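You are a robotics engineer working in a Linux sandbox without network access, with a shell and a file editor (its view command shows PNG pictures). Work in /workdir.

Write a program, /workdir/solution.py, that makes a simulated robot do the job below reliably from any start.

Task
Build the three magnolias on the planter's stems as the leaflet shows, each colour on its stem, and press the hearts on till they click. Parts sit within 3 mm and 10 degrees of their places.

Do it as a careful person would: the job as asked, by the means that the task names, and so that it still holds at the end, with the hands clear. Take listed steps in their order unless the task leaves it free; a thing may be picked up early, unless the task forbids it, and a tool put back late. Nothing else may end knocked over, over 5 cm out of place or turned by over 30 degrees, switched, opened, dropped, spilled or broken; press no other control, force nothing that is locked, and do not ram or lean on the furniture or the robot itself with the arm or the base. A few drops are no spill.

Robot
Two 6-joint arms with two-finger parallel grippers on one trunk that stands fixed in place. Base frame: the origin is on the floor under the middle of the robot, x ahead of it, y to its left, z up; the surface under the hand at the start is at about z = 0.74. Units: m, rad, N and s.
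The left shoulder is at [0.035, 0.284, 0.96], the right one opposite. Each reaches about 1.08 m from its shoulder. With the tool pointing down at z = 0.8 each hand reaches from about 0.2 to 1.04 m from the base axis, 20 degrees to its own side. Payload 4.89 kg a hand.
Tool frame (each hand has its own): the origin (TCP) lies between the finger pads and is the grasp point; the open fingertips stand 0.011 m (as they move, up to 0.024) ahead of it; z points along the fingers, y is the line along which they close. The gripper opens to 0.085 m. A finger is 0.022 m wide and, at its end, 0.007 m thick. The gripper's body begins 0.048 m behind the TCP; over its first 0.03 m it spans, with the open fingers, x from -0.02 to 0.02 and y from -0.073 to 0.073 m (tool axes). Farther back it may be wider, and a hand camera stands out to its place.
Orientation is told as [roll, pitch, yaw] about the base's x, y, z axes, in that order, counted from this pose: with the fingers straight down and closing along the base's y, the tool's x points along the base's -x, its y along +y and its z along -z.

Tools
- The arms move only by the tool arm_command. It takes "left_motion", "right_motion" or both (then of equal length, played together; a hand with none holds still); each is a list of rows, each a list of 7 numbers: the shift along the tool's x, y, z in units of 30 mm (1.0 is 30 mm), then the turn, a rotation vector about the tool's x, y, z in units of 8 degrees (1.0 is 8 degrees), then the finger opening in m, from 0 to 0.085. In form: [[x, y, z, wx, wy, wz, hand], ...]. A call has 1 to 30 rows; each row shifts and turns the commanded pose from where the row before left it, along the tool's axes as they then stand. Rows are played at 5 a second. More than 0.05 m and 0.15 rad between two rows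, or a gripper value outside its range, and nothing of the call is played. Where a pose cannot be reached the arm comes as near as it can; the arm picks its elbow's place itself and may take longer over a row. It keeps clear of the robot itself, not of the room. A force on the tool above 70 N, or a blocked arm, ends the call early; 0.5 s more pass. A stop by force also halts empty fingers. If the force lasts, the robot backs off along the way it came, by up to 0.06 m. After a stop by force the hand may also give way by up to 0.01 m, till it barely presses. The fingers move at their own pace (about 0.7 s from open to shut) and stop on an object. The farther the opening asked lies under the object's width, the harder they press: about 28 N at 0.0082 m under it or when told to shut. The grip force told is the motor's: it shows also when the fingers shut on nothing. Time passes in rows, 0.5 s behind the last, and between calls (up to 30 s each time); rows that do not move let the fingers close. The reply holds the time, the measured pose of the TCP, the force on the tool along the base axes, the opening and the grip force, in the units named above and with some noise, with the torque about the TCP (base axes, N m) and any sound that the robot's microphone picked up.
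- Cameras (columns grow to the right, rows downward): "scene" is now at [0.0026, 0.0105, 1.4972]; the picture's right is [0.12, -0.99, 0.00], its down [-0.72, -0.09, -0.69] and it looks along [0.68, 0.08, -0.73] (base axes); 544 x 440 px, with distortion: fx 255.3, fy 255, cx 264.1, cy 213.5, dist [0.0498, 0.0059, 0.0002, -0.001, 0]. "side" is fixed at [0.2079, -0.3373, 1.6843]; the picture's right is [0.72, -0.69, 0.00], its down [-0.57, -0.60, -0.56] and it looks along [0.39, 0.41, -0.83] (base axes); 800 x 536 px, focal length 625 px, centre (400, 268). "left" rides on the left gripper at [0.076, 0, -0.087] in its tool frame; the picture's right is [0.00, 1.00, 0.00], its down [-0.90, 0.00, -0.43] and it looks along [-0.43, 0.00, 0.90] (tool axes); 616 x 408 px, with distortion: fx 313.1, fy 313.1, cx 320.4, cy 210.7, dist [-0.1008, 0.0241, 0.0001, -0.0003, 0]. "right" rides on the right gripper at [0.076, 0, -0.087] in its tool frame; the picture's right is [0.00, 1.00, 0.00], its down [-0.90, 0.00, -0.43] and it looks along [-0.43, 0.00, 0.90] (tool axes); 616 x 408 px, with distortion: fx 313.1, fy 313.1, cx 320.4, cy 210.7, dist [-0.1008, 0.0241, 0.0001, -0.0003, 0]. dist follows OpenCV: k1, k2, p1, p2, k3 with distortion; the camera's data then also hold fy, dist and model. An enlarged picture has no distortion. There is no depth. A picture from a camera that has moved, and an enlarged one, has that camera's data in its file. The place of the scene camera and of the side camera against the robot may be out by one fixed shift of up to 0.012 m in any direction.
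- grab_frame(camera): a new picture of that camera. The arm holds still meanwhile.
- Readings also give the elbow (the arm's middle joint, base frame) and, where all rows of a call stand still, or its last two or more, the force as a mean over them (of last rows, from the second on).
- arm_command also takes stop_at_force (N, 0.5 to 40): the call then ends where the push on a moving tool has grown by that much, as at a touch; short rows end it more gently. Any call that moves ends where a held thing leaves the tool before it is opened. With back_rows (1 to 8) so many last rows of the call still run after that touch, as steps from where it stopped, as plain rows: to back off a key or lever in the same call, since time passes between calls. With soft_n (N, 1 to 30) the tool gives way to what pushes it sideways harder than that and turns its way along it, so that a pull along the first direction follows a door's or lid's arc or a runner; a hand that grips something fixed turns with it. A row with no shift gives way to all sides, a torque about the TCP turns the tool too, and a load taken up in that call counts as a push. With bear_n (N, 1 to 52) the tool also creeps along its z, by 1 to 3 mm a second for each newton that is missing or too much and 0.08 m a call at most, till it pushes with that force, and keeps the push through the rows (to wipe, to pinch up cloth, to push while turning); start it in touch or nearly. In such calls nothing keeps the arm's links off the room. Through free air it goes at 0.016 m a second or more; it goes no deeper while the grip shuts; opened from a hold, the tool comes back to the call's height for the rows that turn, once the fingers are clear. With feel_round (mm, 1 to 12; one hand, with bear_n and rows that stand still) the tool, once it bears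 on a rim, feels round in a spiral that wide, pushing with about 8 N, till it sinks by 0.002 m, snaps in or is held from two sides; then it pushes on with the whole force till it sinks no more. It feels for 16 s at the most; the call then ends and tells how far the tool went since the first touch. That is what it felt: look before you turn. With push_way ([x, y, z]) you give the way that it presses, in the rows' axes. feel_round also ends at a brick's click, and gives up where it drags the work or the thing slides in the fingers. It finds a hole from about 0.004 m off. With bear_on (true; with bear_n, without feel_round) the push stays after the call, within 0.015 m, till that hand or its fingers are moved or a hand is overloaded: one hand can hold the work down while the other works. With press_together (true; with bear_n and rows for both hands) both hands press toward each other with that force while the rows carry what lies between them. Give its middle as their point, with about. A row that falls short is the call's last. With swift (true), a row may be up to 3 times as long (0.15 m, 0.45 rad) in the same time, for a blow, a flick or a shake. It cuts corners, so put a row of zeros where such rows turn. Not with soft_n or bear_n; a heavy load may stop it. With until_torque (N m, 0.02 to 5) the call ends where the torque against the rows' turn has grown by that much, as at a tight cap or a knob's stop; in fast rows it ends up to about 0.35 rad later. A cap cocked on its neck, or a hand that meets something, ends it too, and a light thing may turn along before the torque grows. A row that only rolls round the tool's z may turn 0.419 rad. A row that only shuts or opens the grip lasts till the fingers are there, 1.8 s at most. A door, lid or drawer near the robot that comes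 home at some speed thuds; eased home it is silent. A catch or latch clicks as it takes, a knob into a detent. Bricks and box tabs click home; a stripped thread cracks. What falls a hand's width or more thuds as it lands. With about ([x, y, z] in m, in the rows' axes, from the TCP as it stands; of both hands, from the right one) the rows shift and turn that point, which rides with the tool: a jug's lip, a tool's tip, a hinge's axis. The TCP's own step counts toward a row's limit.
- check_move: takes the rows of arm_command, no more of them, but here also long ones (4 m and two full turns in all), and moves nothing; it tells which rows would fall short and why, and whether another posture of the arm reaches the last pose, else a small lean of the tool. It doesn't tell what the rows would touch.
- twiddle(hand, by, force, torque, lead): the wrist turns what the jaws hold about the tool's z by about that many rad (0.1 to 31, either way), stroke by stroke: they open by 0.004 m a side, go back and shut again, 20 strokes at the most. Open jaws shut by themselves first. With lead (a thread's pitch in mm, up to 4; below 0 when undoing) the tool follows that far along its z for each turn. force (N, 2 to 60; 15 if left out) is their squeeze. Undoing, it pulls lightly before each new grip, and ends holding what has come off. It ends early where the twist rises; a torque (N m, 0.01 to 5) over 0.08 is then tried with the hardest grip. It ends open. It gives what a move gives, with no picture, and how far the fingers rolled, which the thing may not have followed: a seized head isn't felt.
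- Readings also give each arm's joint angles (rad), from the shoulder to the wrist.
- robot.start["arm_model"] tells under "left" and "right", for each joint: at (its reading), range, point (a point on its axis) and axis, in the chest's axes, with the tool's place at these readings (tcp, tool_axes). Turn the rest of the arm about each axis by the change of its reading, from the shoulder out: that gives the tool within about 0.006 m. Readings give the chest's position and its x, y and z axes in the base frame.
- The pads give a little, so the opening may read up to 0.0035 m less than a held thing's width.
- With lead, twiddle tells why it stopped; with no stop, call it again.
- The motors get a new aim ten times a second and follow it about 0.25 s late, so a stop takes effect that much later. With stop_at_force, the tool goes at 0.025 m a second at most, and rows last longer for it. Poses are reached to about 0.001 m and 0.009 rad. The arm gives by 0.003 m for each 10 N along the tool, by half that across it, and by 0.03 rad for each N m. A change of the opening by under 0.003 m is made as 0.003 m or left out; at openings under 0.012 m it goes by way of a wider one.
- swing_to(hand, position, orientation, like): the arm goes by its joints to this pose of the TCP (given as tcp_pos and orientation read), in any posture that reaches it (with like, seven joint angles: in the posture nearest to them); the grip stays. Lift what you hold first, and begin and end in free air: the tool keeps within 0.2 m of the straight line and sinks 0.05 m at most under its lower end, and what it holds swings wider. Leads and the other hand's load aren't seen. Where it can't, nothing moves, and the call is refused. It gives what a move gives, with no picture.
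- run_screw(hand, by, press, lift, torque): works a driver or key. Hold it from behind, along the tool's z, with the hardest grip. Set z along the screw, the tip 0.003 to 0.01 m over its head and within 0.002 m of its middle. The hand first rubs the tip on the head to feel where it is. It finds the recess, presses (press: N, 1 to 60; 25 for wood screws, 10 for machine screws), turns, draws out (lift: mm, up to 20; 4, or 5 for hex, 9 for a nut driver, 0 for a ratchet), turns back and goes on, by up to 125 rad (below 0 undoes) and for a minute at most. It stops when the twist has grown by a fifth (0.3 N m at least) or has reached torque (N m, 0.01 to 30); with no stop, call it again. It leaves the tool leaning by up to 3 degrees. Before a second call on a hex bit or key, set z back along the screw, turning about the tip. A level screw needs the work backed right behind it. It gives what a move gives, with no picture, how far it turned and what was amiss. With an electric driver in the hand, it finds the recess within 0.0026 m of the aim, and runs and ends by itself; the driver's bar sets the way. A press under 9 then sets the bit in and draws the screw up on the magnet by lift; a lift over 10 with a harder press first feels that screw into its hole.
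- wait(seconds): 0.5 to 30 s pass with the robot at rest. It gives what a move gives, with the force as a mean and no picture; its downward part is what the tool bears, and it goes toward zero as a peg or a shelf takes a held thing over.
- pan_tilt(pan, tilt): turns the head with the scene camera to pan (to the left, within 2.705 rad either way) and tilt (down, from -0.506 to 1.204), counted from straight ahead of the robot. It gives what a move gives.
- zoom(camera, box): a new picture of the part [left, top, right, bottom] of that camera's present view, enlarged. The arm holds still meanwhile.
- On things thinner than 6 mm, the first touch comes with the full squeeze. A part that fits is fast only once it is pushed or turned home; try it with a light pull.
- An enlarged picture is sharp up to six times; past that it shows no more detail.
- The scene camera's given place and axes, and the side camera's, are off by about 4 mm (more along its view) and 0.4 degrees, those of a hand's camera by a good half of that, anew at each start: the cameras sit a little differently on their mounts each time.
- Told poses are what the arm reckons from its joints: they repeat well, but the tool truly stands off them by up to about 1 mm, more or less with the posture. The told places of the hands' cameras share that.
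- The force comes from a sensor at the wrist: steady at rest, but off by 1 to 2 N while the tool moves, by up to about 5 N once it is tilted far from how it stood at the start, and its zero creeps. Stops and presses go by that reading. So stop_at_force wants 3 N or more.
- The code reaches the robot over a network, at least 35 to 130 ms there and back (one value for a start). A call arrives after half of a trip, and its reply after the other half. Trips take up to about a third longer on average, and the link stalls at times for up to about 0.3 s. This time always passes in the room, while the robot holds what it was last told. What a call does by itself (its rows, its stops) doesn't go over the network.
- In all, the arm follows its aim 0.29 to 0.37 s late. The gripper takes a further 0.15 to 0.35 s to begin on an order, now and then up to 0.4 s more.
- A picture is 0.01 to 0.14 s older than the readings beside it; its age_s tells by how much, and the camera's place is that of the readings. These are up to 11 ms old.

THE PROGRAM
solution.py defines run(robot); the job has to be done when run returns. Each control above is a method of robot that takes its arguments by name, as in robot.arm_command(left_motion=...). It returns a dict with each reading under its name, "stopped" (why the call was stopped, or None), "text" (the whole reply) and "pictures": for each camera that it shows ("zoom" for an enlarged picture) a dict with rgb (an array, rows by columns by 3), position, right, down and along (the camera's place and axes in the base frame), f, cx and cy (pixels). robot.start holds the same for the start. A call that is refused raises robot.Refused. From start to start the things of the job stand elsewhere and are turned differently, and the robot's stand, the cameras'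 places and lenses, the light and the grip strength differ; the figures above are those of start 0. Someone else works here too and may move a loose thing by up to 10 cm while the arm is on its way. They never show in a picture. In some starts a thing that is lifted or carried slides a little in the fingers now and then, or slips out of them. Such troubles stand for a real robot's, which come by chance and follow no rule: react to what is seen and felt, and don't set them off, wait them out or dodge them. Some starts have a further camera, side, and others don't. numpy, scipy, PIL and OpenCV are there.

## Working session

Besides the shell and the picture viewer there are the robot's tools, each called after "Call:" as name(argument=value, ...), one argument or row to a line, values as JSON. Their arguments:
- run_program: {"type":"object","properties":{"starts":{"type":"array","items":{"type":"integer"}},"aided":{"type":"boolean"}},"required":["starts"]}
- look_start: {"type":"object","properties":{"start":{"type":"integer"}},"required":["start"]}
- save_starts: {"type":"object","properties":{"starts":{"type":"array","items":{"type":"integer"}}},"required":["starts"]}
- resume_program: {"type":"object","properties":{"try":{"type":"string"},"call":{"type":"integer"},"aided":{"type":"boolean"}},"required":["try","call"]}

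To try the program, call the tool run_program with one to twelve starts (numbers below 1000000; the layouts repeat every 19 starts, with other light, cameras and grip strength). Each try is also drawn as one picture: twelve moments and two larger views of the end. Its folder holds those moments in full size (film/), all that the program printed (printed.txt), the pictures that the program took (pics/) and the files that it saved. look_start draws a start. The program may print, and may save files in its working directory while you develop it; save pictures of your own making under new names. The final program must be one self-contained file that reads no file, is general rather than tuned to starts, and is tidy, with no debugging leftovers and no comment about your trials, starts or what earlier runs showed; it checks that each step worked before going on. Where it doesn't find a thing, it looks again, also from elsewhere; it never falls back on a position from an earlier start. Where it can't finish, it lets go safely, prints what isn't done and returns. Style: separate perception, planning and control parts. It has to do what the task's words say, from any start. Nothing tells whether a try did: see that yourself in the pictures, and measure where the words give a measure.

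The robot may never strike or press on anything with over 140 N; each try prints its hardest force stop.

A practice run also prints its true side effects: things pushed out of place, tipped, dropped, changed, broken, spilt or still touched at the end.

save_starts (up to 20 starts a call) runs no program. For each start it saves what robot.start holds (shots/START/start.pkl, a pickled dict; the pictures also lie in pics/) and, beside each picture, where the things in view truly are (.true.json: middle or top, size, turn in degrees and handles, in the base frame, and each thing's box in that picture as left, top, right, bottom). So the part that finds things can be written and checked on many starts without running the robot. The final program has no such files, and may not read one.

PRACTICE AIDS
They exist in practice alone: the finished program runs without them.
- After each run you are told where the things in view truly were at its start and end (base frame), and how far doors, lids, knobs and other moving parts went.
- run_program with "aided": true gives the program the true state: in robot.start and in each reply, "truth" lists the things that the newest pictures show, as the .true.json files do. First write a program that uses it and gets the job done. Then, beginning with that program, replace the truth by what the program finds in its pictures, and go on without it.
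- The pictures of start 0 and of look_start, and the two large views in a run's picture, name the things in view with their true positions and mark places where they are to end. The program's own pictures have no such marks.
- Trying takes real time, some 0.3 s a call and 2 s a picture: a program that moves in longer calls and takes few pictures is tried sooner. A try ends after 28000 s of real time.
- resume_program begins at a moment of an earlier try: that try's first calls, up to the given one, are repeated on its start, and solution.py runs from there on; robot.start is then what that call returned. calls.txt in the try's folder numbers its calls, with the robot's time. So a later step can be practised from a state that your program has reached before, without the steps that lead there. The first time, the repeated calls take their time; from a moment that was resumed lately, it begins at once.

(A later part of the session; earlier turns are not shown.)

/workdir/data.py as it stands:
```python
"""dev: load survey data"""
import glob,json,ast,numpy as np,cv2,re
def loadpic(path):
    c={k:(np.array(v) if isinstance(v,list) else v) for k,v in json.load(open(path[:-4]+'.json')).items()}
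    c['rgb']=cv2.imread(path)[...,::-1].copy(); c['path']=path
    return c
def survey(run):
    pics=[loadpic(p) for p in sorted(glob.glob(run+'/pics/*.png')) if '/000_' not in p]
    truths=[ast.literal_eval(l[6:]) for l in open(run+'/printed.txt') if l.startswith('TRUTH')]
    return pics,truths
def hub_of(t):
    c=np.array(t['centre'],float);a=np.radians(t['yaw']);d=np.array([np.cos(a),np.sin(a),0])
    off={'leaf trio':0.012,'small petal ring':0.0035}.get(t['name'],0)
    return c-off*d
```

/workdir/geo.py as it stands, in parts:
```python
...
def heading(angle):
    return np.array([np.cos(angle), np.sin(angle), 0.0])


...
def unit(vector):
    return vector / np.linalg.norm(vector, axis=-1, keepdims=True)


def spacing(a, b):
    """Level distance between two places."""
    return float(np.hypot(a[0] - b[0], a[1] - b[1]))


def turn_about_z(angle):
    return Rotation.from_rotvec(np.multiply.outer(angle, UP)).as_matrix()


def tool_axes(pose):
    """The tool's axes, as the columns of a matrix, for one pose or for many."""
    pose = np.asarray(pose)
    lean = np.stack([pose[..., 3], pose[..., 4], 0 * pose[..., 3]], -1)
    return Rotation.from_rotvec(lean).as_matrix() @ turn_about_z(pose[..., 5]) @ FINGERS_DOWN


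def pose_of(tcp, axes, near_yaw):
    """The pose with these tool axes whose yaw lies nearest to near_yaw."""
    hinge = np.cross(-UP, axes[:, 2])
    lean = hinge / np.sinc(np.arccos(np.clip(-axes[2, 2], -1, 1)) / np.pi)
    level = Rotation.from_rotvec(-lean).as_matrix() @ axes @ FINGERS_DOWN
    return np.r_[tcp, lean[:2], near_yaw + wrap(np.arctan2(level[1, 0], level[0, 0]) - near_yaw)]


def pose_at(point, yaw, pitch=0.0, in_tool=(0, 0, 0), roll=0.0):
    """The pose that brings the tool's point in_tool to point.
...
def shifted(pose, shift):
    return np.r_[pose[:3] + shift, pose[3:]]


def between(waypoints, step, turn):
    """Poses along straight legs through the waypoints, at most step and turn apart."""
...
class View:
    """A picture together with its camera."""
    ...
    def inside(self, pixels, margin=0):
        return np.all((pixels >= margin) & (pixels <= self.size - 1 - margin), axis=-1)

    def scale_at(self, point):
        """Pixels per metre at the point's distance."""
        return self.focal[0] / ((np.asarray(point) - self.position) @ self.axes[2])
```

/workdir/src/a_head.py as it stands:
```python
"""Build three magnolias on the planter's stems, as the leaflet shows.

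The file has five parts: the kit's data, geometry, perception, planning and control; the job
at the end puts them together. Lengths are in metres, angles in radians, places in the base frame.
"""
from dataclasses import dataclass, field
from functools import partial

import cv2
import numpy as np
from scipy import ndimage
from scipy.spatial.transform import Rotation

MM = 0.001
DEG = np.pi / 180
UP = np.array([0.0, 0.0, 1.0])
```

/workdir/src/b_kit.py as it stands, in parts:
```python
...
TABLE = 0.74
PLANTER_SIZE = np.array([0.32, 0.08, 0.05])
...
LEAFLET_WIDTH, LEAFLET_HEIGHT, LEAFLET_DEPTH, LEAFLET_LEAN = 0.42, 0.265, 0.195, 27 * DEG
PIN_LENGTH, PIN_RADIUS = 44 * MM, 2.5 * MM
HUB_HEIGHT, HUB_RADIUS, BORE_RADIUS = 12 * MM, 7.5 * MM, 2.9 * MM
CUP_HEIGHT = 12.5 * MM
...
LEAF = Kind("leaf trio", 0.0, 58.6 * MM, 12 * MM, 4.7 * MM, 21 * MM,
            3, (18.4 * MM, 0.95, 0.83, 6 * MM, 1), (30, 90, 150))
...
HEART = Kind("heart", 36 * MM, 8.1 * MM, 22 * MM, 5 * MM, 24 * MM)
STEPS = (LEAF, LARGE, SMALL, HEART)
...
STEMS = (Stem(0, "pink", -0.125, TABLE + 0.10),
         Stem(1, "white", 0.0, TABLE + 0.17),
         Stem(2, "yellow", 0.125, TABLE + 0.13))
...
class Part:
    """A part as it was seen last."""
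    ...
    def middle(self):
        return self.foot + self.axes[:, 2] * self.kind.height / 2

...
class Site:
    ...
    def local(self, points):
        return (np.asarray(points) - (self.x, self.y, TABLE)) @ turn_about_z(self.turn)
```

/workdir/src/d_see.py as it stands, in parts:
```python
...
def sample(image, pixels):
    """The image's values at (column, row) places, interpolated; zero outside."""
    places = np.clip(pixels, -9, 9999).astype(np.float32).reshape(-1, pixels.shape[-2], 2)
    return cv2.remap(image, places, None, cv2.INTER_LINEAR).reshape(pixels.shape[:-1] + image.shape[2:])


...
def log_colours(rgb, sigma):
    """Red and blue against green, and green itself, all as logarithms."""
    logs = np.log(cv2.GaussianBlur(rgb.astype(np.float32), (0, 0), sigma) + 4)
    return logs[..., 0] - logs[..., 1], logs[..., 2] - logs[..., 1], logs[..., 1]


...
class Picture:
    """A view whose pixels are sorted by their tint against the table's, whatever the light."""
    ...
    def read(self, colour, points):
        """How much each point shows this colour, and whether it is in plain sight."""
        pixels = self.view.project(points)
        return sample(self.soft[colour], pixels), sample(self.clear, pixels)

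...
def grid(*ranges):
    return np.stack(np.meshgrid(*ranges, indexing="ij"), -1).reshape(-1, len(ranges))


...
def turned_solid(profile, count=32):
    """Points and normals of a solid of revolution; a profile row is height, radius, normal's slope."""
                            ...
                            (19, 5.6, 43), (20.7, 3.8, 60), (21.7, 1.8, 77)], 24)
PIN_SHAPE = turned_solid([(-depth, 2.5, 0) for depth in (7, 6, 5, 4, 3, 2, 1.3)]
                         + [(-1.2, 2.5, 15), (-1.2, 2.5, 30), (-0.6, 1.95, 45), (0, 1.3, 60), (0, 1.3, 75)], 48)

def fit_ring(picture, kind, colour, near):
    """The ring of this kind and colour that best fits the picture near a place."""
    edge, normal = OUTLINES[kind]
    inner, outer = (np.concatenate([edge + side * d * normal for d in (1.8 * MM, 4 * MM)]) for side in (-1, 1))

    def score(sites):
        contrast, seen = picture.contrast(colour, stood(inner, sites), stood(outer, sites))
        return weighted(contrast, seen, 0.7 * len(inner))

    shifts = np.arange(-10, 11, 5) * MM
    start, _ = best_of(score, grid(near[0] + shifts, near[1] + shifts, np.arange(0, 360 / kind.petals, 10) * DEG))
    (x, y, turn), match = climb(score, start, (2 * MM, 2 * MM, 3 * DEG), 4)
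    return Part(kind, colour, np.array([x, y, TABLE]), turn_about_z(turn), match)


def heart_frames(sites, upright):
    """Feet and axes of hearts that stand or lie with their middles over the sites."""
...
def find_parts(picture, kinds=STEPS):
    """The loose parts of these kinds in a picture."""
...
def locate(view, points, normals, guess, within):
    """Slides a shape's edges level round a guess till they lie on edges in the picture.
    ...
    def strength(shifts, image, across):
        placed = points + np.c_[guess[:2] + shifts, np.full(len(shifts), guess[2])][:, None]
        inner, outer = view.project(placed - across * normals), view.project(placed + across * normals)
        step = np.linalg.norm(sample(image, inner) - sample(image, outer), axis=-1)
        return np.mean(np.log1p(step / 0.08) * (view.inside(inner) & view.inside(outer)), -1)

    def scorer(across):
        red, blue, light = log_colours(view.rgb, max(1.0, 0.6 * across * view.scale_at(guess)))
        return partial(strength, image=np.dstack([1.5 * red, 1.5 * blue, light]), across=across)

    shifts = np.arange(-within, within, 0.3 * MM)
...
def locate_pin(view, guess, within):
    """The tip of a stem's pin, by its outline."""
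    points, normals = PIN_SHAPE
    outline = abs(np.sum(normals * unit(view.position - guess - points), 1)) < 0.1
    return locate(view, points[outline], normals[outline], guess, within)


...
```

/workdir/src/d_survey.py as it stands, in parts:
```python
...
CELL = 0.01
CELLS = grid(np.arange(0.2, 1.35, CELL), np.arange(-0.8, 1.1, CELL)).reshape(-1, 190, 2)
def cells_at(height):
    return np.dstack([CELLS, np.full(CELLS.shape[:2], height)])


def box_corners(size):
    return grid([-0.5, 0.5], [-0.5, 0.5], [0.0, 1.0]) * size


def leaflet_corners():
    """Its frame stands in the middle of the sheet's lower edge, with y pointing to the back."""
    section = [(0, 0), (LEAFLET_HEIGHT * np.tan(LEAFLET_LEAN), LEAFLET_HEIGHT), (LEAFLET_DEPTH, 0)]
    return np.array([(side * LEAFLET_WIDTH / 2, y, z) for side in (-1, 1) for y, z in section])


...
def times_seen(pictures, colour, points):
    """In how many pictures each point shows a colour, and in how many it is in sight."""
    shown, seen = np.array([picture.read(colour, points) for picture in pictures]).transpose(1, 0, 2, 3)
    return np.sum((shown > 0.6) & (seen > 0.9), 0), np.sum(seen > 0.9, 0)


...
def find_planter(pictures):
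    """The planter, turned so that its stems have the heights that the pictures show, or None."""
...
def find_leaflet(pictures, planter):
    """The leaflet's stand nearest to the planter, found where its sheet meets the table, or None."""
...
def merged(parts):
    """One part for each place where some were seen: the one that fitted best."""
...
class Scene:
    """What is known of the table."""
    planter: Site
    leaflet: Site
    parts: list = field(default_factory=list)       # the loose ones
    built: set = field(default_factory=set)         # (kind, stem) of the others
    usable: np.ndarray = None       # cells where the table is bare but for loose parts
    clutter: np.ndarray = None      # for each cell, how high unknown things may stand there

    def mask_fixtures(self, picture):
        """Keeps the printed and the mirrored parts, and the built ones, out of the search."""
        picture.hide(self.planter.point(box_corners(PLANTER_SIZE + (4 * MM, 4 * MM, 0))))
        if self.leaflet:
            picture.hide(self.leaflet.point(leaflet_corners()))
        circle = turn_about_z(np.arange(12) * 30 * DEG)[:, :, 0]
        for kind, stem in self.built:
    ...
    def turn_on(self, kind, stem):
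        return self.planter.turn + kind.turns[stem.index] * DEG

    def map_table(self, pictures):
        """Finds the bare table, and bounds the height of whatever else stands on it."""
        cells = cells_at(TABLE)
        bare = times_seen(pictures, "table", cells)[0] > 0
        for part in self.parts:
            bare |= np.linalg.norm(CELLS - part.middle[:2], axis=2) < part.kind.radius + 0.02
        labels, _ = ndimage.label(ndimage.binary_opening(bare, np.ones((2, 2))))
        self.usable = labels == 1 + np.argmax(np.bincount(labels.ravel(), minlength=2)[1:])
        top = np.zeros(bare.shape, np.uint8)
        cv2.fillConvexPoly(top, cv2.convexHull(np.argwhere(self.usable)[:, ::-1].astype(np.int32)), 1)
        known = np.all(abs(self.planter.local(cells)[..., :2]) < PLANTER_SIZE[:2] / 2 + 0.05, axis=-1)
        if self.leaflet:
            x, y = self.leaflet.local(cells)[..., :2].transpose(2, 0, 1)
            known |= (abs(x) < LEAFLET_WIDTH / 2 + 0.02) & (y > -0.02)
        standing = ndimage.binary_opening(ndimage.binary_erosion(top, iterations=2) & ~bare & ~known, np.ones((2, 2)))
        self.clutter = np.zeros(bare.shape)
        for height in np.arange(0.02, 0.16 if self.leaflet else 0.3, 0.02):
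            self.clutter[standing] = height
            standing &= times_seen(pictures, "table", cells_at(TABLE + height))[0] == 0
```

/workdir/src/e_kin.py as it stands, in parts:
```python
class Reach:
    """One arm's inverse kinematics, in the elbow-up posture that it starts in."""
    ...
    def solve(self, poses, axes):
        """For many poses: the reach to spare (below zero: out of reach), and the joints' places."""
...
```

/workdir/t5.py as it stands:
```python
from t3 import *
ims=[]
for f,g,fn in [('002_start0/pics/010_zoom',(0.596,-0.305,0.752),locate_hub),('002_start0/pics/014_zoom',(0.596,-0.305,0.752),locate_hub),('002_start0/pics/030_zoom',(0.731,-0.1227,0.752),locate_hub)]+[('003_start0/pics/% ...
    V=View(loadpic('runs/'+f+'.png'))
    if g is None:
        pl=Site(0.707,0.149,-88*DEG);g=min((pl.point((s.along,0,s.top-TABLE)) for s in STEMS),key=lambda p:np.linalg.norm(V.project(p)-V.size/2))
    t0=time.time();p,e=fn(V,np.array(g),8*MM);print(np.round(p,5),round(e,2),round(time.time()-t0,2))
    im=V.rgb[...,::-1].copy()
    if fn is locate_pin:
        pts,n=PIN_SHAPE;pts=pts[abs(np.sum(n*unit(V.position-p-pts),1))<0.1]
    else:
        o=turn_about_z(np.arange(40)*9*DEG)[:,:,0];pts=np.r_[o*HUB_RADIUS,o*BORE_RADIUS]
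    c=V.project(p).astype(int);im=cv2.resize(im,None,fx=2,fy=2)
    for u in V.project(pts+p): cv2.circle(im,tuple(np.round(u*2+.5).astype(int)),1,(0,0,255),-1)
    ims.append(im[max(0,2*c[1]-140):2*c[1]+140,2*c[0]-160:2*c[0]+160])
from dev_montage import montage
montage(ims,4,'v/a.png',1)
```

View /workdir/v/a.png

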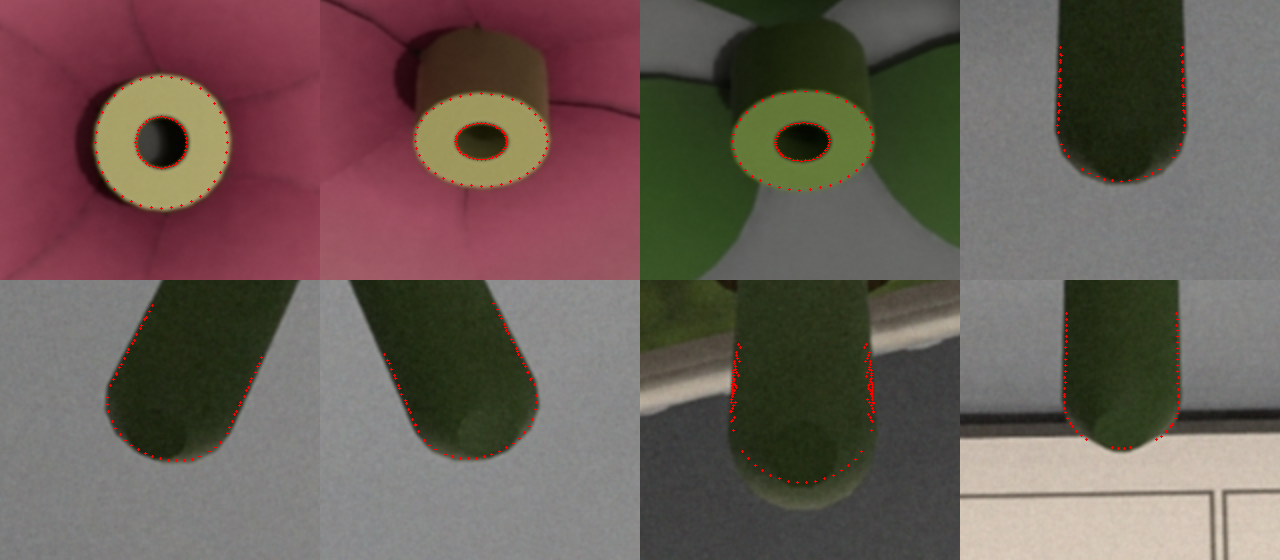

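```bash
cd /workdir; python - <<'E'
s=open('src/d_see.py').read()
a=s.index('PIN_SHAPE = ');b=s.index('\n\n\ndef fit_ring')
s=s[:a]+'PIN_TIP = turned_solid([(-1.2, 2.55, 0), (0, 1.3, 90)], 90)[0]'+s[b:]
s=s.replace('''        step = np.linalg.norm(sample(image, inner) - sample(image, outer), axis=-1)
        return np.mean(np.log1p(step / 0.08) * (view.inside(inner) & view.inside(outer)), -1)
''','''        step = sample(image, inner) - sample(image, outer)
        edges = np.log1p(np.hypot(step[..., 0], step[..., 1]) / 0.05) + 0.4 * np.log1p(abs(step[..., 2]) / 0.08)
        return np.mean(edges * (view.inside(inner) & view.inside(outer)), -1)
''')
s=s.replace('''        red, blue, light = log_colours(view.rgb, max(1.0, 0.6 * across * view.scale_at(guess)))
        return partial(strength, image=np.dstack([1.5 * red, 1.5 * blue, light]), across=across)
''','''        image = np.dstack(log_colours(view.rgb, max(1.2, 0.6 * across * view.scale_at(guess))))
        return partial(strength, image=image, across=across)
''')
s=s.replace('''    points, normals = PIN_SHAPE
    outline = abs(np.sum(normals * unit(view.position - guess - points), 1)) < 0.1
    return locate(view, points[outline], normals[outline], guess, within)
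''','''    ray = unit(guess - view.position)
    side = unit(np.cross(ray, UP))
    angles = np.linspace(-80, 80, 25) * DEG
    round_tip = np.outer(np.cos(angles), np.cross(side, ray)) + np.outer(np.sin(angles), side)
    way, depth = grid([-1, 1], np.linspace(1.5, 7, 12) * MM).T
    flanks = np.outer(way, side)
    points = np.r_[PIN_TIP[np.argmax(PIN_TIP @ round_tip.T, 0)], flanks * PIN_RADIUS - np.outer(depth, UP)]
    return locate(view, points, np.r_[round_tip, flanks], guess, within)
''')
open('src/d_see.py','w').write(s)
s=open('src/b_kit.py').read()
s=s.replace('44 * MM, 2.5 * MM','44 * MM, 2.55 * MM').replace('12 * MM, 7.5 * MM, 2.9 * MM','12 * MM, 7.6 * MM, 2.9 * MM')
open('src/b_kit.py','w').write(s)
s=open('t5.py').read()
s=s.replace("pts,n=PIN_SHAPE;pts=pts[abs(np.sum(n*unit(V.position-p-pts),1))<0.1]","pts=PIN_TIP[::3]")
open('t5.py','w').write(s)
E
python t5.py
cat > src/f_plan.py <<'E'


class Obstacles:
    """The room's things as upright cylinders, flat-sided blocks and a map of unknown clutter."""

    def __init__(self, scene, without=None, built=None):
        """Leaves out one loose part or stem, the one that the hand is to work on."""
        columns = [(*part.middle[:2], max(part.kind.radius, part.kind.height / 2), TABLE, TABLE + part.kind.height)
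                   for part in scene.parts if part is not without]
        for stem in STEMS:
            if stem is not without:
                columns.append((*scene.seat(LEAF, stem)[:2], 6 * MM, TABLE, stem.top))
        for kind, stem in scene.built if built is None else built:
            if stem is not without:
                x, y, z = scene.seat(kind, stem)
                columns.append((x, y, kind.radius, z, z + kind.height))
        self.columns = np.array(columns)
        solids = [scene.planter.point(box_corners(PLANTER_SIZE))]
        if scene.leaflet:
            solids.append(scene.leaflet.point(leaflet_corners()))
        self.blocks = [np.unique(ConvexHull(corners).equations.round(5), axis=0) for corners in solids]
        self.clutter = scene.clutter

    def distance(self, points):
        """From each point to the nearest thing other than the table."""
        x, y, radius, low, high = self.columns.T
        aside = np.hypot(points[..., 0, None] - x, points[..., 1, None] - y) - radius
        above = np.maximum(points[..., 2, None] - high, low - points[..., 2, None])
        nearest = np.hypot(np.maximum(aside, 0), np.maximum(above, 0)).min(-1)
        for faces in self.blocks:
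            nearest = np.minimum(nearest, (points @ faces[:, :3].T + faces[:, 3]).max(-1))
        index = (points.reshape(-1, 3) - (*CELLS[0, 0], TABLE)).T / CELL
        clutter = ndimage.map_coordinates(self.clutter, index, order=1, cval=1.0).reshape(nearest.shape)
        return np.minimum(nearest, clutter)

    def clearance(self, reach, poses, opening, load=None):
        """The free room round the arm at each pose, up to a limit; below zero where it is out of reach."""
        axes = tool_axes(poses)
        spare, (wrist, knuckle, forearm_end, elbow) = reach.solve(poses, axes)
        centres, radii = hand_spheres(opening)
        off_table = centres[:, 2] < -0.04
        if load is not None:
            centres, radii = np.r_[centres, load[0]], np.r_[radii, load[1]]
            off_table = np.r_[off_table, np.zeros(len(load[1]), bool)]
        forearm = [forearm_end + share * (elbow - forearm_end) for share in (0, 0.2, 0.4)]
        points = np.concatenate([centres @ axes.transpose(0, 2, 1) + poses[:, None, :3],
                                 np.stack([wrist, knuckle, *forearm], 1)], 1)
        radii, off_table = np.r_[radii, [0.065] * 5], np.r_[off_table, [True] * 5]
        room = np.full(len(poses), -1.0)
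        near = points[spare > 0]
        if len(near):
            table = np.where(off_table, near[..., 2] - TABLE + 6 * MM, 1.0)
            room[spare > 0] = (np.minimum(self.distance(near), table) - radii).min(1)
        return np.minimum(room, AMPLE_ROOM)


@dataclass(frozen=True, eq=False)
class Grip:
    """How a part sits in the hand: its foot and axes in the tool's frame."""
    kind: Kind
    foot: np.ndarray
    axes: np.ndarray
    opening: float
    cost: float = 0.0

    @classmethod
    def of(cls, part, pose, opening, cost=0.0):
        tool = tool_axes(pose)
        return cls(part.kind, (part.foot - pose[:3]) @ tool, tool.T @ part.axes, opening, cost)

    def pose_for(self, foot, axes, reach):
        """The tool's pose that puts the part's foot there, with those axes."""
        tool = axes @ self.axes.T
        tcp = foot - tool @ self.foot
        return pose_of(tcp, tool, reach.bearing(tcp - reach.tool_length * tool[:, 2]))

    def spheres(self):
        """Spheres, in the tool's frame, that cover the part."""
        kind = self.kind
        rim = turn_about_z(np.arange(12 if kind.petals else 0) * 30 * DEG)[:, :, 0] * (kind.radius - 11 * MM)
        centres = np.r_[[UP * 0.01], rim + UP * (kind.height - 8 * MM)]
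        return centres @ self.axes.T + self.foot, np.full(len(centres), 13 * MM)


def upright_grip(part, yaw, pitch):
    """From above, on a ring's hub or on a standing heart, with the lower corner of a finger's end
    kept off the petals."""
    kind, tilt = part.kind, abs(pitch)
    corner = FINGER_WIDTH / 2 - 4 * MM * min(tilt / (15 * DEG), 1)
    point = part.foot + UP * (kind.finger_height + corner * np.tan(tilt) - 2 * MM * np.sin(tilt))
    in_tool = (-np.sign(pitch) * (FINGER_WIDTH / 2 - corner / np.cos(tilt)), 0, FINGERTIP)
    return Grip.of(part, pose_at(point, yaw, pitch, in_tool), kind.opening, (tilt / (12 * DEG)) ** 2 + 3 * (tilt > 0))


def lying_grip(part, quarter, pitch):
    """On a lying heart, across it or from end to end, with the fingers' ends just off the table."""
    lengthwise = quarter % 2
    depth = HEART.radius - 1.3 * MM - FINGER_WIDTH / 2 * np.sin(abs(pitch))
    in_tool = (-np.sign(pitch) * 2 * MM, 0, FINGERTIP - (depth + 2 * MM * np.sin(abs(pitch))) / np.cos(pitch))
    pose = pose_at(part.middle, part.turn + quarter * np.pi / 2, pitch, in_tool)
    return Grip.of(part, pose, HEART.opening + 7 * MM * lengthwise, lengthwise + abs(pitch) / (30 * DEG))


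@dataclass(frozen=True, eq=False)
class Move:
    """One arm takes a part and brings it to a stem, or to another place on the table."""
    arm: str
    grip: Grip
    foot: np.ndarray
    axes: np.ndarray
    stem: Stem = None


class Planner:
    """Chooses the arm, the grip, the places and the ways."""

    PITCHES = np.array([0, -6, -10, -14, -18, -22, -26]) * DEG

    def __init__(self, scene, reaches):
        self.scene, self.reaches = scene, reaches

    def costs(self, arm, obstacles, options, lift):
        """What each option (grip, foot, axes) costs for coming straight down there from lift above."""
        if not options:
            return np.zeros(0)
        reach = self.reaches[arm]
        poses = np.array([grip.pose_for(foot, axes, reach) for grip, foot, axes in options])
        opening = max(grip.opening for grip, _, _ in options)
        room = np.min([obstacles.clearance(reach, poses + np.r_[UP * rise, 0, 0, 0], opening)
                       for rise in np.linspace(0, lift, 3)], axis=0)
        twist = abs(poses[:, 5] - reach.bearing(poses[:, :3]))
        return np.where(room > LEAST_ROOM, 12 * (1 - room / AMPLE_ROOM) ** 2 + (twist / (100 * DEG)) ** 2, np.inf)

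    def pick_costs(self, arm, part, grips, built=None):
        obstacles = Obstacles(self.scene, part, built)
        options = [(grip, part.foot, part.axes) for grip in grips]
        return self.costs(arm, obstacles, options, PICK_LIFT) + [grip.cost for grip in grips]

    def grips(self, arm, part, stand_up=False):
        """The ways to take a part; with stand_up, those that let a lying heart be stood on its foot."""
        if stand_up:
            return [lying_grip(part, quarter, way * tilt * DEG)
                    for quarter, way, tilts in ((0, 1, (45, 52, 60)), (2, -1, (45, 38, 30))) for tilt in tilts]
        if not part.upright:
            return [lying_grip(part, quarter, tilt * DEG) for quarter in range(4) for tilt in (0, -15, 15, -30, 30, -45)]
        bearing = self.reaches[arm].bearing(part.foot)
        return [upright_grip(part, bearing + twist * DEG, pitch)
                for twist in range(-135, 136, 15) for pitch in self.PITCHES]

    def to_stem(self, part, stem, built=None):
        """The cheapest move that takes an upright part straight to its stem, with its cost."""
        seat, best = self.scene.seat(part.kind, stem), (np.inf, None)
        lift = stem.top - seat[2] + STEM_LIFT
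        obstacles = Obstacles(self.scene, stem, built)
        for arm, reach in self.reaches.items():
            placed = Part(part.kind, part.colour, seat, turn_about_z(self.scene.turn_on(part.kind, stem)))
            grips = [upright_grip(placed, reach.bearing(seat) + twist * DEG, pitch)
                     for twist in range(-90, 91, 10) for pitch in self.PITCHES]
            put_costs = self.costs(arm, obstacles, [(grip, seat, placed.axes) for grip in grips], lift)
            turns = part.kind.petals or 12
            choices = [(replace(grips[i], axes=grips[i].axes @ turn_about_z(2 * np.pi * k / turns)),
                        placed.axes @ turn_about_z(2 * np.pi * k / turns), put_costs[i])
                       for i in np.argsort(put_costs + [grip.cost for grip in grips])[:40]
                       if np.isfinite(put_costs[i]) for k in range(turns)]
            if choices:
                totals = self.pick_costs(arm, part, [grip for grip, _, _ in choices], built) + [c for _, _, c in choices]
                grip, axes, _ = choices[np.argmin(totals)]
                if totals.min() < best[0]:
                    best = totals.min(), Move(arm, grip, seat, axes, stem)
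        return best

    def free_places(self, part, count=10):
        """Places on the table with room for a part, well within reach and away from the flowers."""
        scene, cells = self.scene, cells_at(TABLE)
        room = ndimage.distance_transform_edt(scene.usable) * CELL - 0.015
        room = np.minimum(room, Obstacles(scene, part, ALL_BUILT).distance(cells + UP * 0.005)) - part.kind.radius
        from_stems = np.min([np.linalg.norm(cells - scene.seat(LEAF, stem) * (1, 1, 0) - UP * TABLE, axis=2)
                             for stem in STEMS], axis=0)
        far = np.max([np.linalg.norm(CELLS - reach.shoulder[:2], axis=2) for reach in self.reaches.values()], axis=0)
        cost = (np.maximum(0.07 - room, 0) / 0.02) ** 2 + (np.maximum(0.2 - from_stems, 0) / 0.04) ** 2
        cost += (np.maximum(far - 0.78, 0) / 0.06) ** 2 + np.linalg.norm(CELLS - part.foot[:2], axis=2) / 0.3
        cost[(room < 8 * MM) | (CELLS[..., 0] < 0.4)] = np.inf
        places = []
        while len(places) < count and np.isfinite(cost.min()):
            places.append(cells[np.unravel_index(np.argmin(cost), cost.shape)])
            cost[np.linalg.norm(cells - places[-1], axis=2) < 0.05] = np.inf
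        return places

    def to_table(self, part, stand_up):
        """Moves that set a part down elsewhere, the better places first, each with its cost."""
        obstacles, held = Obstacles(self.scene, part), {}
        for arm in self.reaches:
            grips = self.grips(arm, part, stand_up)
            costs = self.pick_costs(arm, part, grips)
            held[arm] = [(grips[i], costs[i]) for i in np.argsort(costs)[:6] if np.isfinite(costs[i])]
        for place in self.free_places(part) if any(held.values()) else ():
            sites = np.c_[np.tile(place[:2], (12, 1)), np.arange(12) * 30 * DEG]
            if part.kind is HEART:
                frames = list(zip(*heart_frames(sites, part.upright or stand_up)))
            else:
                frames = [(place, axes) for axes in turn_about_z(sites[:, 2])]
            moves = []
            for arm, choices in held.items():
                options = [(grip, foot, axes) for grip, _ in choices for foot, axes in frames]
                costs = self.costs(arm, obstacles, options, PICK_LIFT) + np.repeat([c for _, c in choices], len(frames))
                moves += [(cost, Move(arm, *option)) for cost, option in zip(costs, options) if np.isfinite(cost)]
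            yield sorted(moves, key=lambda move: move[0])

    def stand_up_cost(self, part):
        return min(self.pick_costs(arm, part, self.grips(arm, part, True)).min() for arm in self.reaches)

    def by_table(self, part, stem, stand_up, built=None):
        """The cheapest move to a place on the table from which the part can go on, with its cost."""
        best, tried = (np.inf, None), 0
        for rank, moves in enumerate(self.to_table(part, stand_up)):
            stays_lying = not (part.upright or stand_up)
            for cost, move in moves[:24 if stays_lying else 1]:
                moved = Part(part.kind, part.colour, move.foot, move.axes)
                ahead = Planner(replace(self.scene, parts=[p for p in self.scene.parts if p is not part]), self.reaches)
                cost += rank + (ahead.stand_up_cost(moved) if stays_lying else ahead.to_stem(moved, stem, built)[0])
                if cost < best[0]:
                    best = cost, move
            tried += np.isfinite(best[0])
            if tried == 3:
                break
        return best

    def next_move(self, part, stem):
        """The next move on a part's way to its stem, or None if no arm can make one."""
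        cost, move = self.to_stem(part, stem) if part.upright else self.by_table(part, stem, True)
        handiest = min(self.pick_costs(arm, part, self.grips(arm, part)).min() for arm in self.reaches)
        if move is None or self.pick_costs(move.arm, part, [move.grip])[0] > handiest + DETOUR_COST:
            detour_cost, detour = self.by_table(part, stem, False)
            if detour_cost + DETOUR_COST < cost or move is None:
                return detour
        return move

    def is_hemmed_in(self, part):
        """Whether the finished flowers will make a part harder to take than it is now."""
        now, later = (min(self.pick_costs(arm, part, self.grips(arm, part), built).min() for arm in self.reaches)
                      for built in (None, ALL_BUILT))
        return later > now + 2

    def look_poses(self, arm, point, distance, like, shifts=(0.0,), without=None):
        """Poses that show a point between the open fingers, turned as nearly as may be like a pose.

        There is one for each shift to the side. None if the arm cannot see the point.
        """
        reach, obstacles = self.reaches[arm], Obstacles(self.scene, without)
        lean = like[3:5] @ heading(like[5] + np.pi / 2)[:2]
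        pitch = lean if -30 * DEG < lean < 0 else 0.0
        options = grid(np.arange(-180, 181, 15) * DEG, np.array([0, -6, 6, -12, -18, -25]) * DEG, [1.0, 1.3, 0.75])
        poses = np.array([[pose_at(point, like[5] + turn, pitch + tip, (0, shift, distance * scale))
                           for shift in shifts] for turn, tip, scale in options]).reshape(-1, 6)
        cameras = poses[:, :3] + tool_axes(poses) @ CAMERA
        shares = np.linspace(0.1, 0.9, 12)[:, None]
        sight = obstacles.distance(point + shares * (cameras - point)[:, None]).min(1)
        steep = unit(cameras - point)[:, 2] > np.cos(58 * DEG)
        fine = (obstacles.clearance(reach, poses, WIDE_OPEN) > 2 * LEAST_ROOM) & steep
        cost = abs(options[:, 0]) + 4 * abs(options[:, 1]) + 2 * abs(options[:, 2] - 1)
        cost += 4 * np.maximum(1 - sight.reshape(len(options), -1).min(1) / 0.012, 0)
        cost[~fine.reshape(len(options), -1).all(1)] = np.inf
        return poses.reshape(len(options), -1, 6)[np.argmin(cost)] if np.isfinite(cost.min()) else None

    def within_reach(self, arm, pose):
        """The pose, drawn in toward the shoulder as far as the arm needs."""
        reach = self.reaches[arm]
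        inward = unit(np.r_[reach.shoulder[:2] - pose[:2], 0, 0, 0, 0])
        poses = pose + np.arange(0, 0.4, 0.01)[:, None] * inward
        return poses[np.argmax(reach.solve(poses, tool_axes(poses))[0] > 4 * MM)]

    def route(self, arm, start, goal, opening, load=None, without=None):
        """Waypoints of a free way between two poses, or None."""
        reach, obstacles = self.reaches[arm], Obstacles(self.scene, without)

        def raised(pose, height, back=0.0):
            inward = unit(np.r_[reach.shoulder[:2] - pose[:2], 0])
            return self.within_reach(arm, shifted(pose, UP * max(height - pose[2], 0) + back * inward))

        def is_free(waypoints):
            poses = between(waypoints, 0.012, 5 * DEG)
            gone = [np.linalg.norm(poses[:, :3] - end[:3], axis=1) for end in (start, goal)]
            needed = np.minimum(TRAVEL_ROOM, np.minimum(ends[0] + 0.15 * gone[0], ends[1] + 0.15 * gone[1]) - 2 * MM)
            return np.all(obstacles.clearance(reach, poses, opening, load) >= needed)

        ends = np.maximum(obstacles.clearance(reach, np.array([start, goal]), opening, load), -0.02)
        ways = [[start, goal]]
        for height in np.arange(min(start[2], goal[2]) + 0.04, 1.16, 0.04):
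            for back in (0.0, 0.08, 0.2):
                up, down = raised(start, height, back), raised(goal, height, back)
                ways += [[start, up, goal], [start, down, goal], [start, up, down, goal]]
                if back:
                    ways.append([start, raised(start, height), up, down, raised(goal, height), goal])
        ways.sort(key=lambda way: sum(np.linalg.norm(b[:3] - a[:3]) + 0.03 for a, b in zip(way[:-1], way[1:])))
        return next((way for way in ways if is_free(way)), None)
E
cat > src/e0_body.py <<'E'


# ======================================================================================
# Planning
# ======================================================================================

FINGERTIP, FINGER_WIDTH, WIDE_OPEN = 24.3 * MM, 22 * MM, 0.085
CAMERA = np.array([0.076, 0.0, -0.087])
LEAST_ROOM, TRAVEL_ROOM, AMPLE_ROOM = 4 * MM, 20 * MM, 25 * MM
PICK_LIFT, STEM_LIFT = 45 * MM, 20 * MM
DETOUR_COST = 4.0
ALL_BUILT = {(kind, stem) for kind in STEPS for stem in STEMS}


def hand_spheres(opening):
    """Centres, in the tool's frame, and radii of spheres that cover the hand and its camera."""
    half = opening / 2
    finger = [(0, half + 0.004, 0.013, 0.013), (0, half + 0.008, -0.006, 0.015), (0, half + 0.016, -0.028, 0.019),
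              (0, 0.043 + half / 4, -0.056, 0.022)]
    body = [(0, 0, -0.08, 0.04), (0, 0, -0.11, 0.042), (0, 0, -0.145, 0.042), (0, 0, -0.19, 0.046),
            (0.08, 0, -0.097, 0.028), (0.045, 0, -0.115, 0.022), (-0.047, 0, -0.1, 0.028)]
    spheres = np.array(finger + [(x, -y, z, r) for x, y, z, r in finger] + body)
    return spheres[:, :3], spheres[:, 3]
E
python - <<'E'
s=open('/workdir/src/a_head.py').read()
s=s.replace('import dataclass, field','import dataclass, field, replace').replace('from scipy.spatial.transform','from scipy.spatial import ConvexHull\nfrom scipy.spatial.transform')
open('/workdir/src/a_head.py','w').write(s)
s=open('/workdir/src/d_survey.py').read()
s=s.replace("# for each cell, how high unknown things may stand there","# for each cell and height, how far off unknown things are")
s=s.replace('''        self.clutter = np.zeros(bare.shape)
        for height in np.arange(0.02, 0.16 if self.leaflet else 0.3, 0.02):
            self.clutter[standing] = height
            standing &= times_seen(pictures, "table", cells_at(TABLE + height))[0] == 0
''','''        empty = np.ones(bare.shape + (45,), bool)
        empty[0, 0, 0] = False
        for level in range(0, 14 if self.leaflet else 28, 2):
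            empty[standing, level:level + 3] = False
            standing &= times_seen(pictures, "table", cells_at(TABLE + (level + 2) * CELL))[0] == 0
        self.clutter = (ndimage.distance_transform_edt(empty) - 1) * CELL
''')
open('/workdir/src/d_survey.py','w').write(s)
E
cat > lib.py <<'E'
"""dev: the program's parts, loaded together"""
import os
FILES=[f for f in ('a_head','b_kit','c_geom','d_see','d_survey','e0_body','e_kin','f_plan','g_ctl','h_job') if os.path.exists('/workdir/src/'+f+'.py')]
SOURCE=''.join(open('/workdir/src/'+f+'.py').read() for f in FILES)
open('/workdir/_all.py','w').write(SOURCE)
from _all import *
from data import *
import pickle,time,sys
def tool_of(V):
    CAMR=np.array([[0,1,0],[-0.9023,0,-0.4312],[-0.4312,0,0.9023]]).T
    R=V.axes.T@CAMR.T; return V.position-R@CAMERA,R
def picture(p,g=0.085):
    V=View(p);t,R=tool_of(V);c,r=hand_spheres(g);return Picture(V,(c@R.T+t,r))
PAL={'table':(120,70,40),'green':(0,160,0),'grass':(0,255,150),'yellow':(0,220,255),'pink':(200,0,255),'white':(255,255,255)}
def paint(P):
    im=np.zeros_like(P.view.rgb)
    for k,c in PAL.items(): im[P.masks[k]]=c
    im[P.clear==0]//=3
    return im
from dev_montage import montage
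E
cat > t6.py <<'E'
from lib import *
st=pickle.load(open('shots/0/start.pkl','rb'))
reaches={n:Reach(st['arm_model'][n],np.array(st['chest position'])) for n in ('left','right')}
def scene_of(run):
    pics,T=survey(run);Ps=[picture(p) for p in pics];pl=find_planter(Ps);S=Scene(pl,find_leaflet(Ps,pl))
    S.parts=merged([f for P in Ps for f in find_parts(S.mask_fixtures(P))]);S.map_table(Ps);return S
def desc(P,part,m):
    r=reaches[m.arm];a=m.grip.pose_for(part.foot,part.axes,r);b=m.grip.pose_for(m.foot,m.axes,r)
    ra=Obstacles(P.scene,part).clearance(r,a[None],m.grip.opening)[0];rb=Obstacles(P.scene,m.stem or part).clearance(r,b[None],m.grip.opening)[0]
    lift=(m.stem.top-m.foot[2]+STEM_LIFT) if m.stem else PICK_LIFT
    w=P.route(m.arm,shifted(a,UP*PICK_LIFT),shifted(b,UP*lift),m.grip.opening,m.grip.spheres(),part)
    lk=P.look_poses(m.arm,part.middle,0.09,a,without=part)
    lp=P.look_poses(m.arm,P.scene.seat(LEAF,m.stem)+UP*PIN_LENGTH,0.06,b,(-.022,.022),m.stem) if m.stem else 1
    s=m.arm[0].upper()+('' if m.stem else '>t')
    if np.linalg.norm(a[3:5])>0.01: s+='/%d'%round(np.linalg.norm(a[3:5])/DEG)
    if min(ra,rb)<0.012: s+='(%d,%d)'%(ra*1000,rb*1000)
    if w is None: s+='NOROUTE'
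    if lk is None: s+='NOLOOK'
    if lp is None: s+='NOPIN'
    return s
def sim(S):
    P=Planner(S,reaches);out=[];tm=0
    for part in list(S.parts):
        if part.kind is not LEAF and P.is_hemmed_in(part):
            m=(not part.upright and P.by_table(part,STEMS[1],True,ALL_BUILT)[1]) or P.by_table(part,STEMS[1],False,ALL_BUILT)[1]
            if m is None: out.append('EVAC-FAIL');continue
            out.append('evac '+part.kind.name[:3]+':'+desc(P,part,m));part.foot,part.axes=m.foot,m.axes
    for kind in STEPS:
        out.append('|')
        for stem in STEMS:
            part=min((p for p in S.parts if p.kind is kind and p.colour in (stem.colour,'green','heart')),key=lambda p:spacing(p.foot,S.seat(kind,stem)))
            o=[]
            for k in range(5):
                t0=time.time();m=P.next_move(part,stem);tm=max(tm,time.time()-t0)
                if m is None: o.append('FAIL%s'%np.round(part.foot,2));break
                o.append(desc(P,part,m))
                if m.stem: break
                part.foot,part.axes=m.foot,m.axes
            S.parts.remove(part);S.built.add((kind,stem));out.append(','.join(o))
    return ' '.join(out)+' tmax %.1f'%tm
if __name__=='__main__':
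    for run in sorted(glob.glob('runs/008_start*')):
        if len(sys.argv)>1 and run[-2:] not in sys.argv: continue
        print(run[-2:],sim(scene_of(run)),flush=True)
E
python t6.py
```

```text
[ 0.59634 -0.30589  0.752  ] 1.94 0.05
[ 0.59666 -0.30569  0.752  ] 1.79 0.05
[ 0.7311  -0.12252  0.752  ] 1.72 0.05
[0.70663 0.14916 0.954  ] 3.06 0.04
[0.70678 0.14904 0.954  ] 3.05 0.04
[0.7068  0.14893 0.954  ] 3.03 0.04
[0.7062  0.14921 0.954  ] 2.39 0.04
[0.70701 0.14891 0.954  ] 2.82 0.04
20 | L L L | L L L | L R>t,L L | L>t/38,L R>t/45,R>t/52,L L>t/38,L tmax 0.5
21 | L L L | L L L | L L/10 L | L>t/38,L L>t/38,L R>t/38,L tmax 0.5
22 evac hea:L>t/15(9,25) | L L L | L L L | L L/6 R | R>t/38,L R>t/52,L R>t/38,R tmax 0.5
23 | L L L | L L L | L L/6 L | R>t/15,R>t/52,L L>t,R>t/52,L L>t,L>t/38,R tmax 0.5
24 | L L/6 L/6 | R>t,L L L/10 | L L L/6 | L>t/52,L L>t,R>t/38,L R>t/52,L/6 tmax 0.7
25 | L LNOROUTE L | R/6NOROUTE L L | L L R | L>t/30,L>t/52,L FAIL[0.83 0.06 0.75] L>t,R>t/38,R tmax 0.6
26 | L L L | L L L | L R R | L>t/38,R R>t/52,R L>t/38,L tmax 0.5
27 | L L L | R/6NOROUTE R L | L R R | FAIL[ 0.83 -0.01  0.75] R>t/38,L L>t/52,R tmax 0.5
28 evac hea:L>t/15(6,25)NOROUTE | L R>t,L L | L L L | L R>t,L L | FAIL[0.88 0.21 0.75] R>t/38,L L>t/38,L tmax 0.6
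29 | L L L | L/6 L L | L R>t,L L | L>t,L>t/52,L L>t/38,L L>t/52,L tmax 0.5
30 evac hea:R>t/30(4,7) | L R L | R R L | L R L | R>t/38,R L R>t/38,R tmax 0.6
31 evac sma:L>t | LNOROUTE L L | L L L | L R>t,L R | FAIL[0.85 0.33 0.75] R>t/52,L R>t/38,L tmax 0.6
```

```bash
cd /workdir; cat > t7.py <<'E'
from t6 import *
for s,xy in (('25',(.83,.06)),('27',(.83,-.01)),('28',(.88,.21)),('31',(.85,.33)),('30',(.88,0.0)),('22',(.85,.3))):
    S=scene_of('runs/008_start'+s);P=Planner(S,reaches)
    part=min((p for p in S.parts if p.kind is HEART),key=lambda p:spacing(p.middle,xy))
    print(s,'in planter',np.round(S.planter.local(part.middle),3),'in leaflet',np.round(S.leaflet.local(part.middle),3),'turn',round(part.turn/DEG))
    for arm in reaches:
        G=P.grips(arm,part);r=reaches[arm];poses=np.array([g.pose_for(part.foot,part.axes,r) for g in G])
        for built in (None,ALL_BUILT):
            O=Obstacles(S,part,built)
            room=np.min([O.clearance(r,poses+np.r_[UP*z,0,0,0],0.031) for z in (0,.02,.045)],0)
            print('  ',arm,' '.join('%3d'%v if v>-900 else '  .' for v in room*1000))
E
python t7.py
```

```text
25 in planter [-0.012  0.087  0.008] in leaflet [ 0.055 -0.039  0.008] turn 93
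   left  -3  -5  -4  -2  -4   .  -8 -41 -19   . -38   .  -3  -4  -5  -4  -2  -6 -23 -16  -8 -38   . -38
   left -20 -19  -5 -13  -4   . -28 -41 -46   . -49   . -20  -5 -19  -4 -13 -15 -25 -46 -28 -49   . -42
   right  -6  -3   . -12   .  -6  -8   . -19   . -38   .  -6   .  -3   . -12   . -23 -16   . -38   . -38
   right -20 -10   . -26   . -41 -28   . -46   . -49   . -20   . -10   . -26   . -25 -46   . -49   . -42
27 in planter [0.054 0.079 0.008] in leaflet [ 0.009 -0.058  0.008] turn -63
   left  -8 -12   . -16   . -39  -8  -8   . -19   . -22  -8   . -12   . -16   .  -8   .  -3   . -19   .
   left -25 -39   . -46   . -42 -28 -28   . -42   . -46 -27   . -39   . -46   . -23   . -28   . -42   .
   right  -7 -12  -2 -16   3 -39   0  -8   . -19   . -22  -7  -2 -12  -3 -16 -25   .   .   .   .   .   .
   right -25 -39 -23 -46 -13 -57 -28 -28   . -42   . -46 -27 -18 -39 -13 -46 -25   .   .   .   .   .   .
28 in planter [-0.019  0.069  0.008] in leaflet [ 0.098 -0.063  0.008] turn 121
   left -15 -11 -14   . -16   .  -6  -2 -25   . -27   . -15 -14 -11 -28   . -39 -10 -25  -5 -27   . -25
   left -29 -17 -31   . -35   . -29 -28 -46   . -46   . -29 -31 -14 -35   . -42 -29 -46 -28 -46   . -42
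   right   .   .   .   .   .   .   .   .   .   .   .   .   .   .   .   .   .   .   .   .   . -27   . -25
   right   .   .   .   .   .   .   .   .   .   .   .   .   .   .   .   .   .   .   .   .   . -46   . -42
31 in planter [-0.101  0.07   0.008] in leaflet [-0.183 -0.056  0.008] turn -138
   left -10  -2 -14   3 -32   . -11 -14  -4 -16   3 -22 -10 -14  -2 -32   3 -35 -11  -4 -14 -18 -16   .
   left -24 -22 -32  -9 -50   . -28 -42 -28 -42  -7 -42 -25 -32 -22 -50  -9 -46 -28 -20 -42 -18 -42   .
   right   .   .   .   .   .   .   .   .   .   .   .   .   .   .   .   .   .   .   .   .   .   .   .   .
   right   .   .   .   .   .   .   .   .   .   .   .   .   .   .   .   .   .   .   .   .   .   .   .   .
30 in planter [0.085 0.094 0.008] in leaflet [ 0.077 -0.061  0.008] turn -81
   left  -1 -25   3   3   3 -35  -1   0  13  -6   . -21  -1   3 -25   3   3   .  -1 -17   0   .  -6   .
   left -20 -39 -18 -37 -13 -49 -28 -33 -26 -42   . -42 -20 -18 -39 -13 -37   . -23 -17 -33   . -42   .
   right   3   3   3 -19   3   .   8   7  13  -6   . -21   3   3   3   3 -19  -6  13   .  10   .  -6   .
   right -17 -16 -18 -33 -13   . -28 -28 -26 -42   . -42 -17 -18 -16 -13 -33  -6 -23   . -28   . -42   .
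22 in planter [-0.103  0.085  0.008] in leaflet [-0.032 -0.04   0.008] turn -50
   left   1  -4   8 -13  -8 -20   5  -2   7 -35 -19 -39   1  -7  -4 -33 -13 -56   5 -18  -2 -46 -35 -66
   left -28 -30 -20 -42  -8 -42 -25 -22  -8 -50 -19 -58 -25  -7 -30 -33 -42 -56 -22 -18 -22 -46 -50 -66
   right   .   .   .   .   .   .   .   .   . -48   . -39   .   .   .   .   .   .   .   .   .   .   .   .
   right   .   .   .   .   .   .   .   .   . -60   . -64   .   .   .   .   .   .   .   .   .   .   .   .
```

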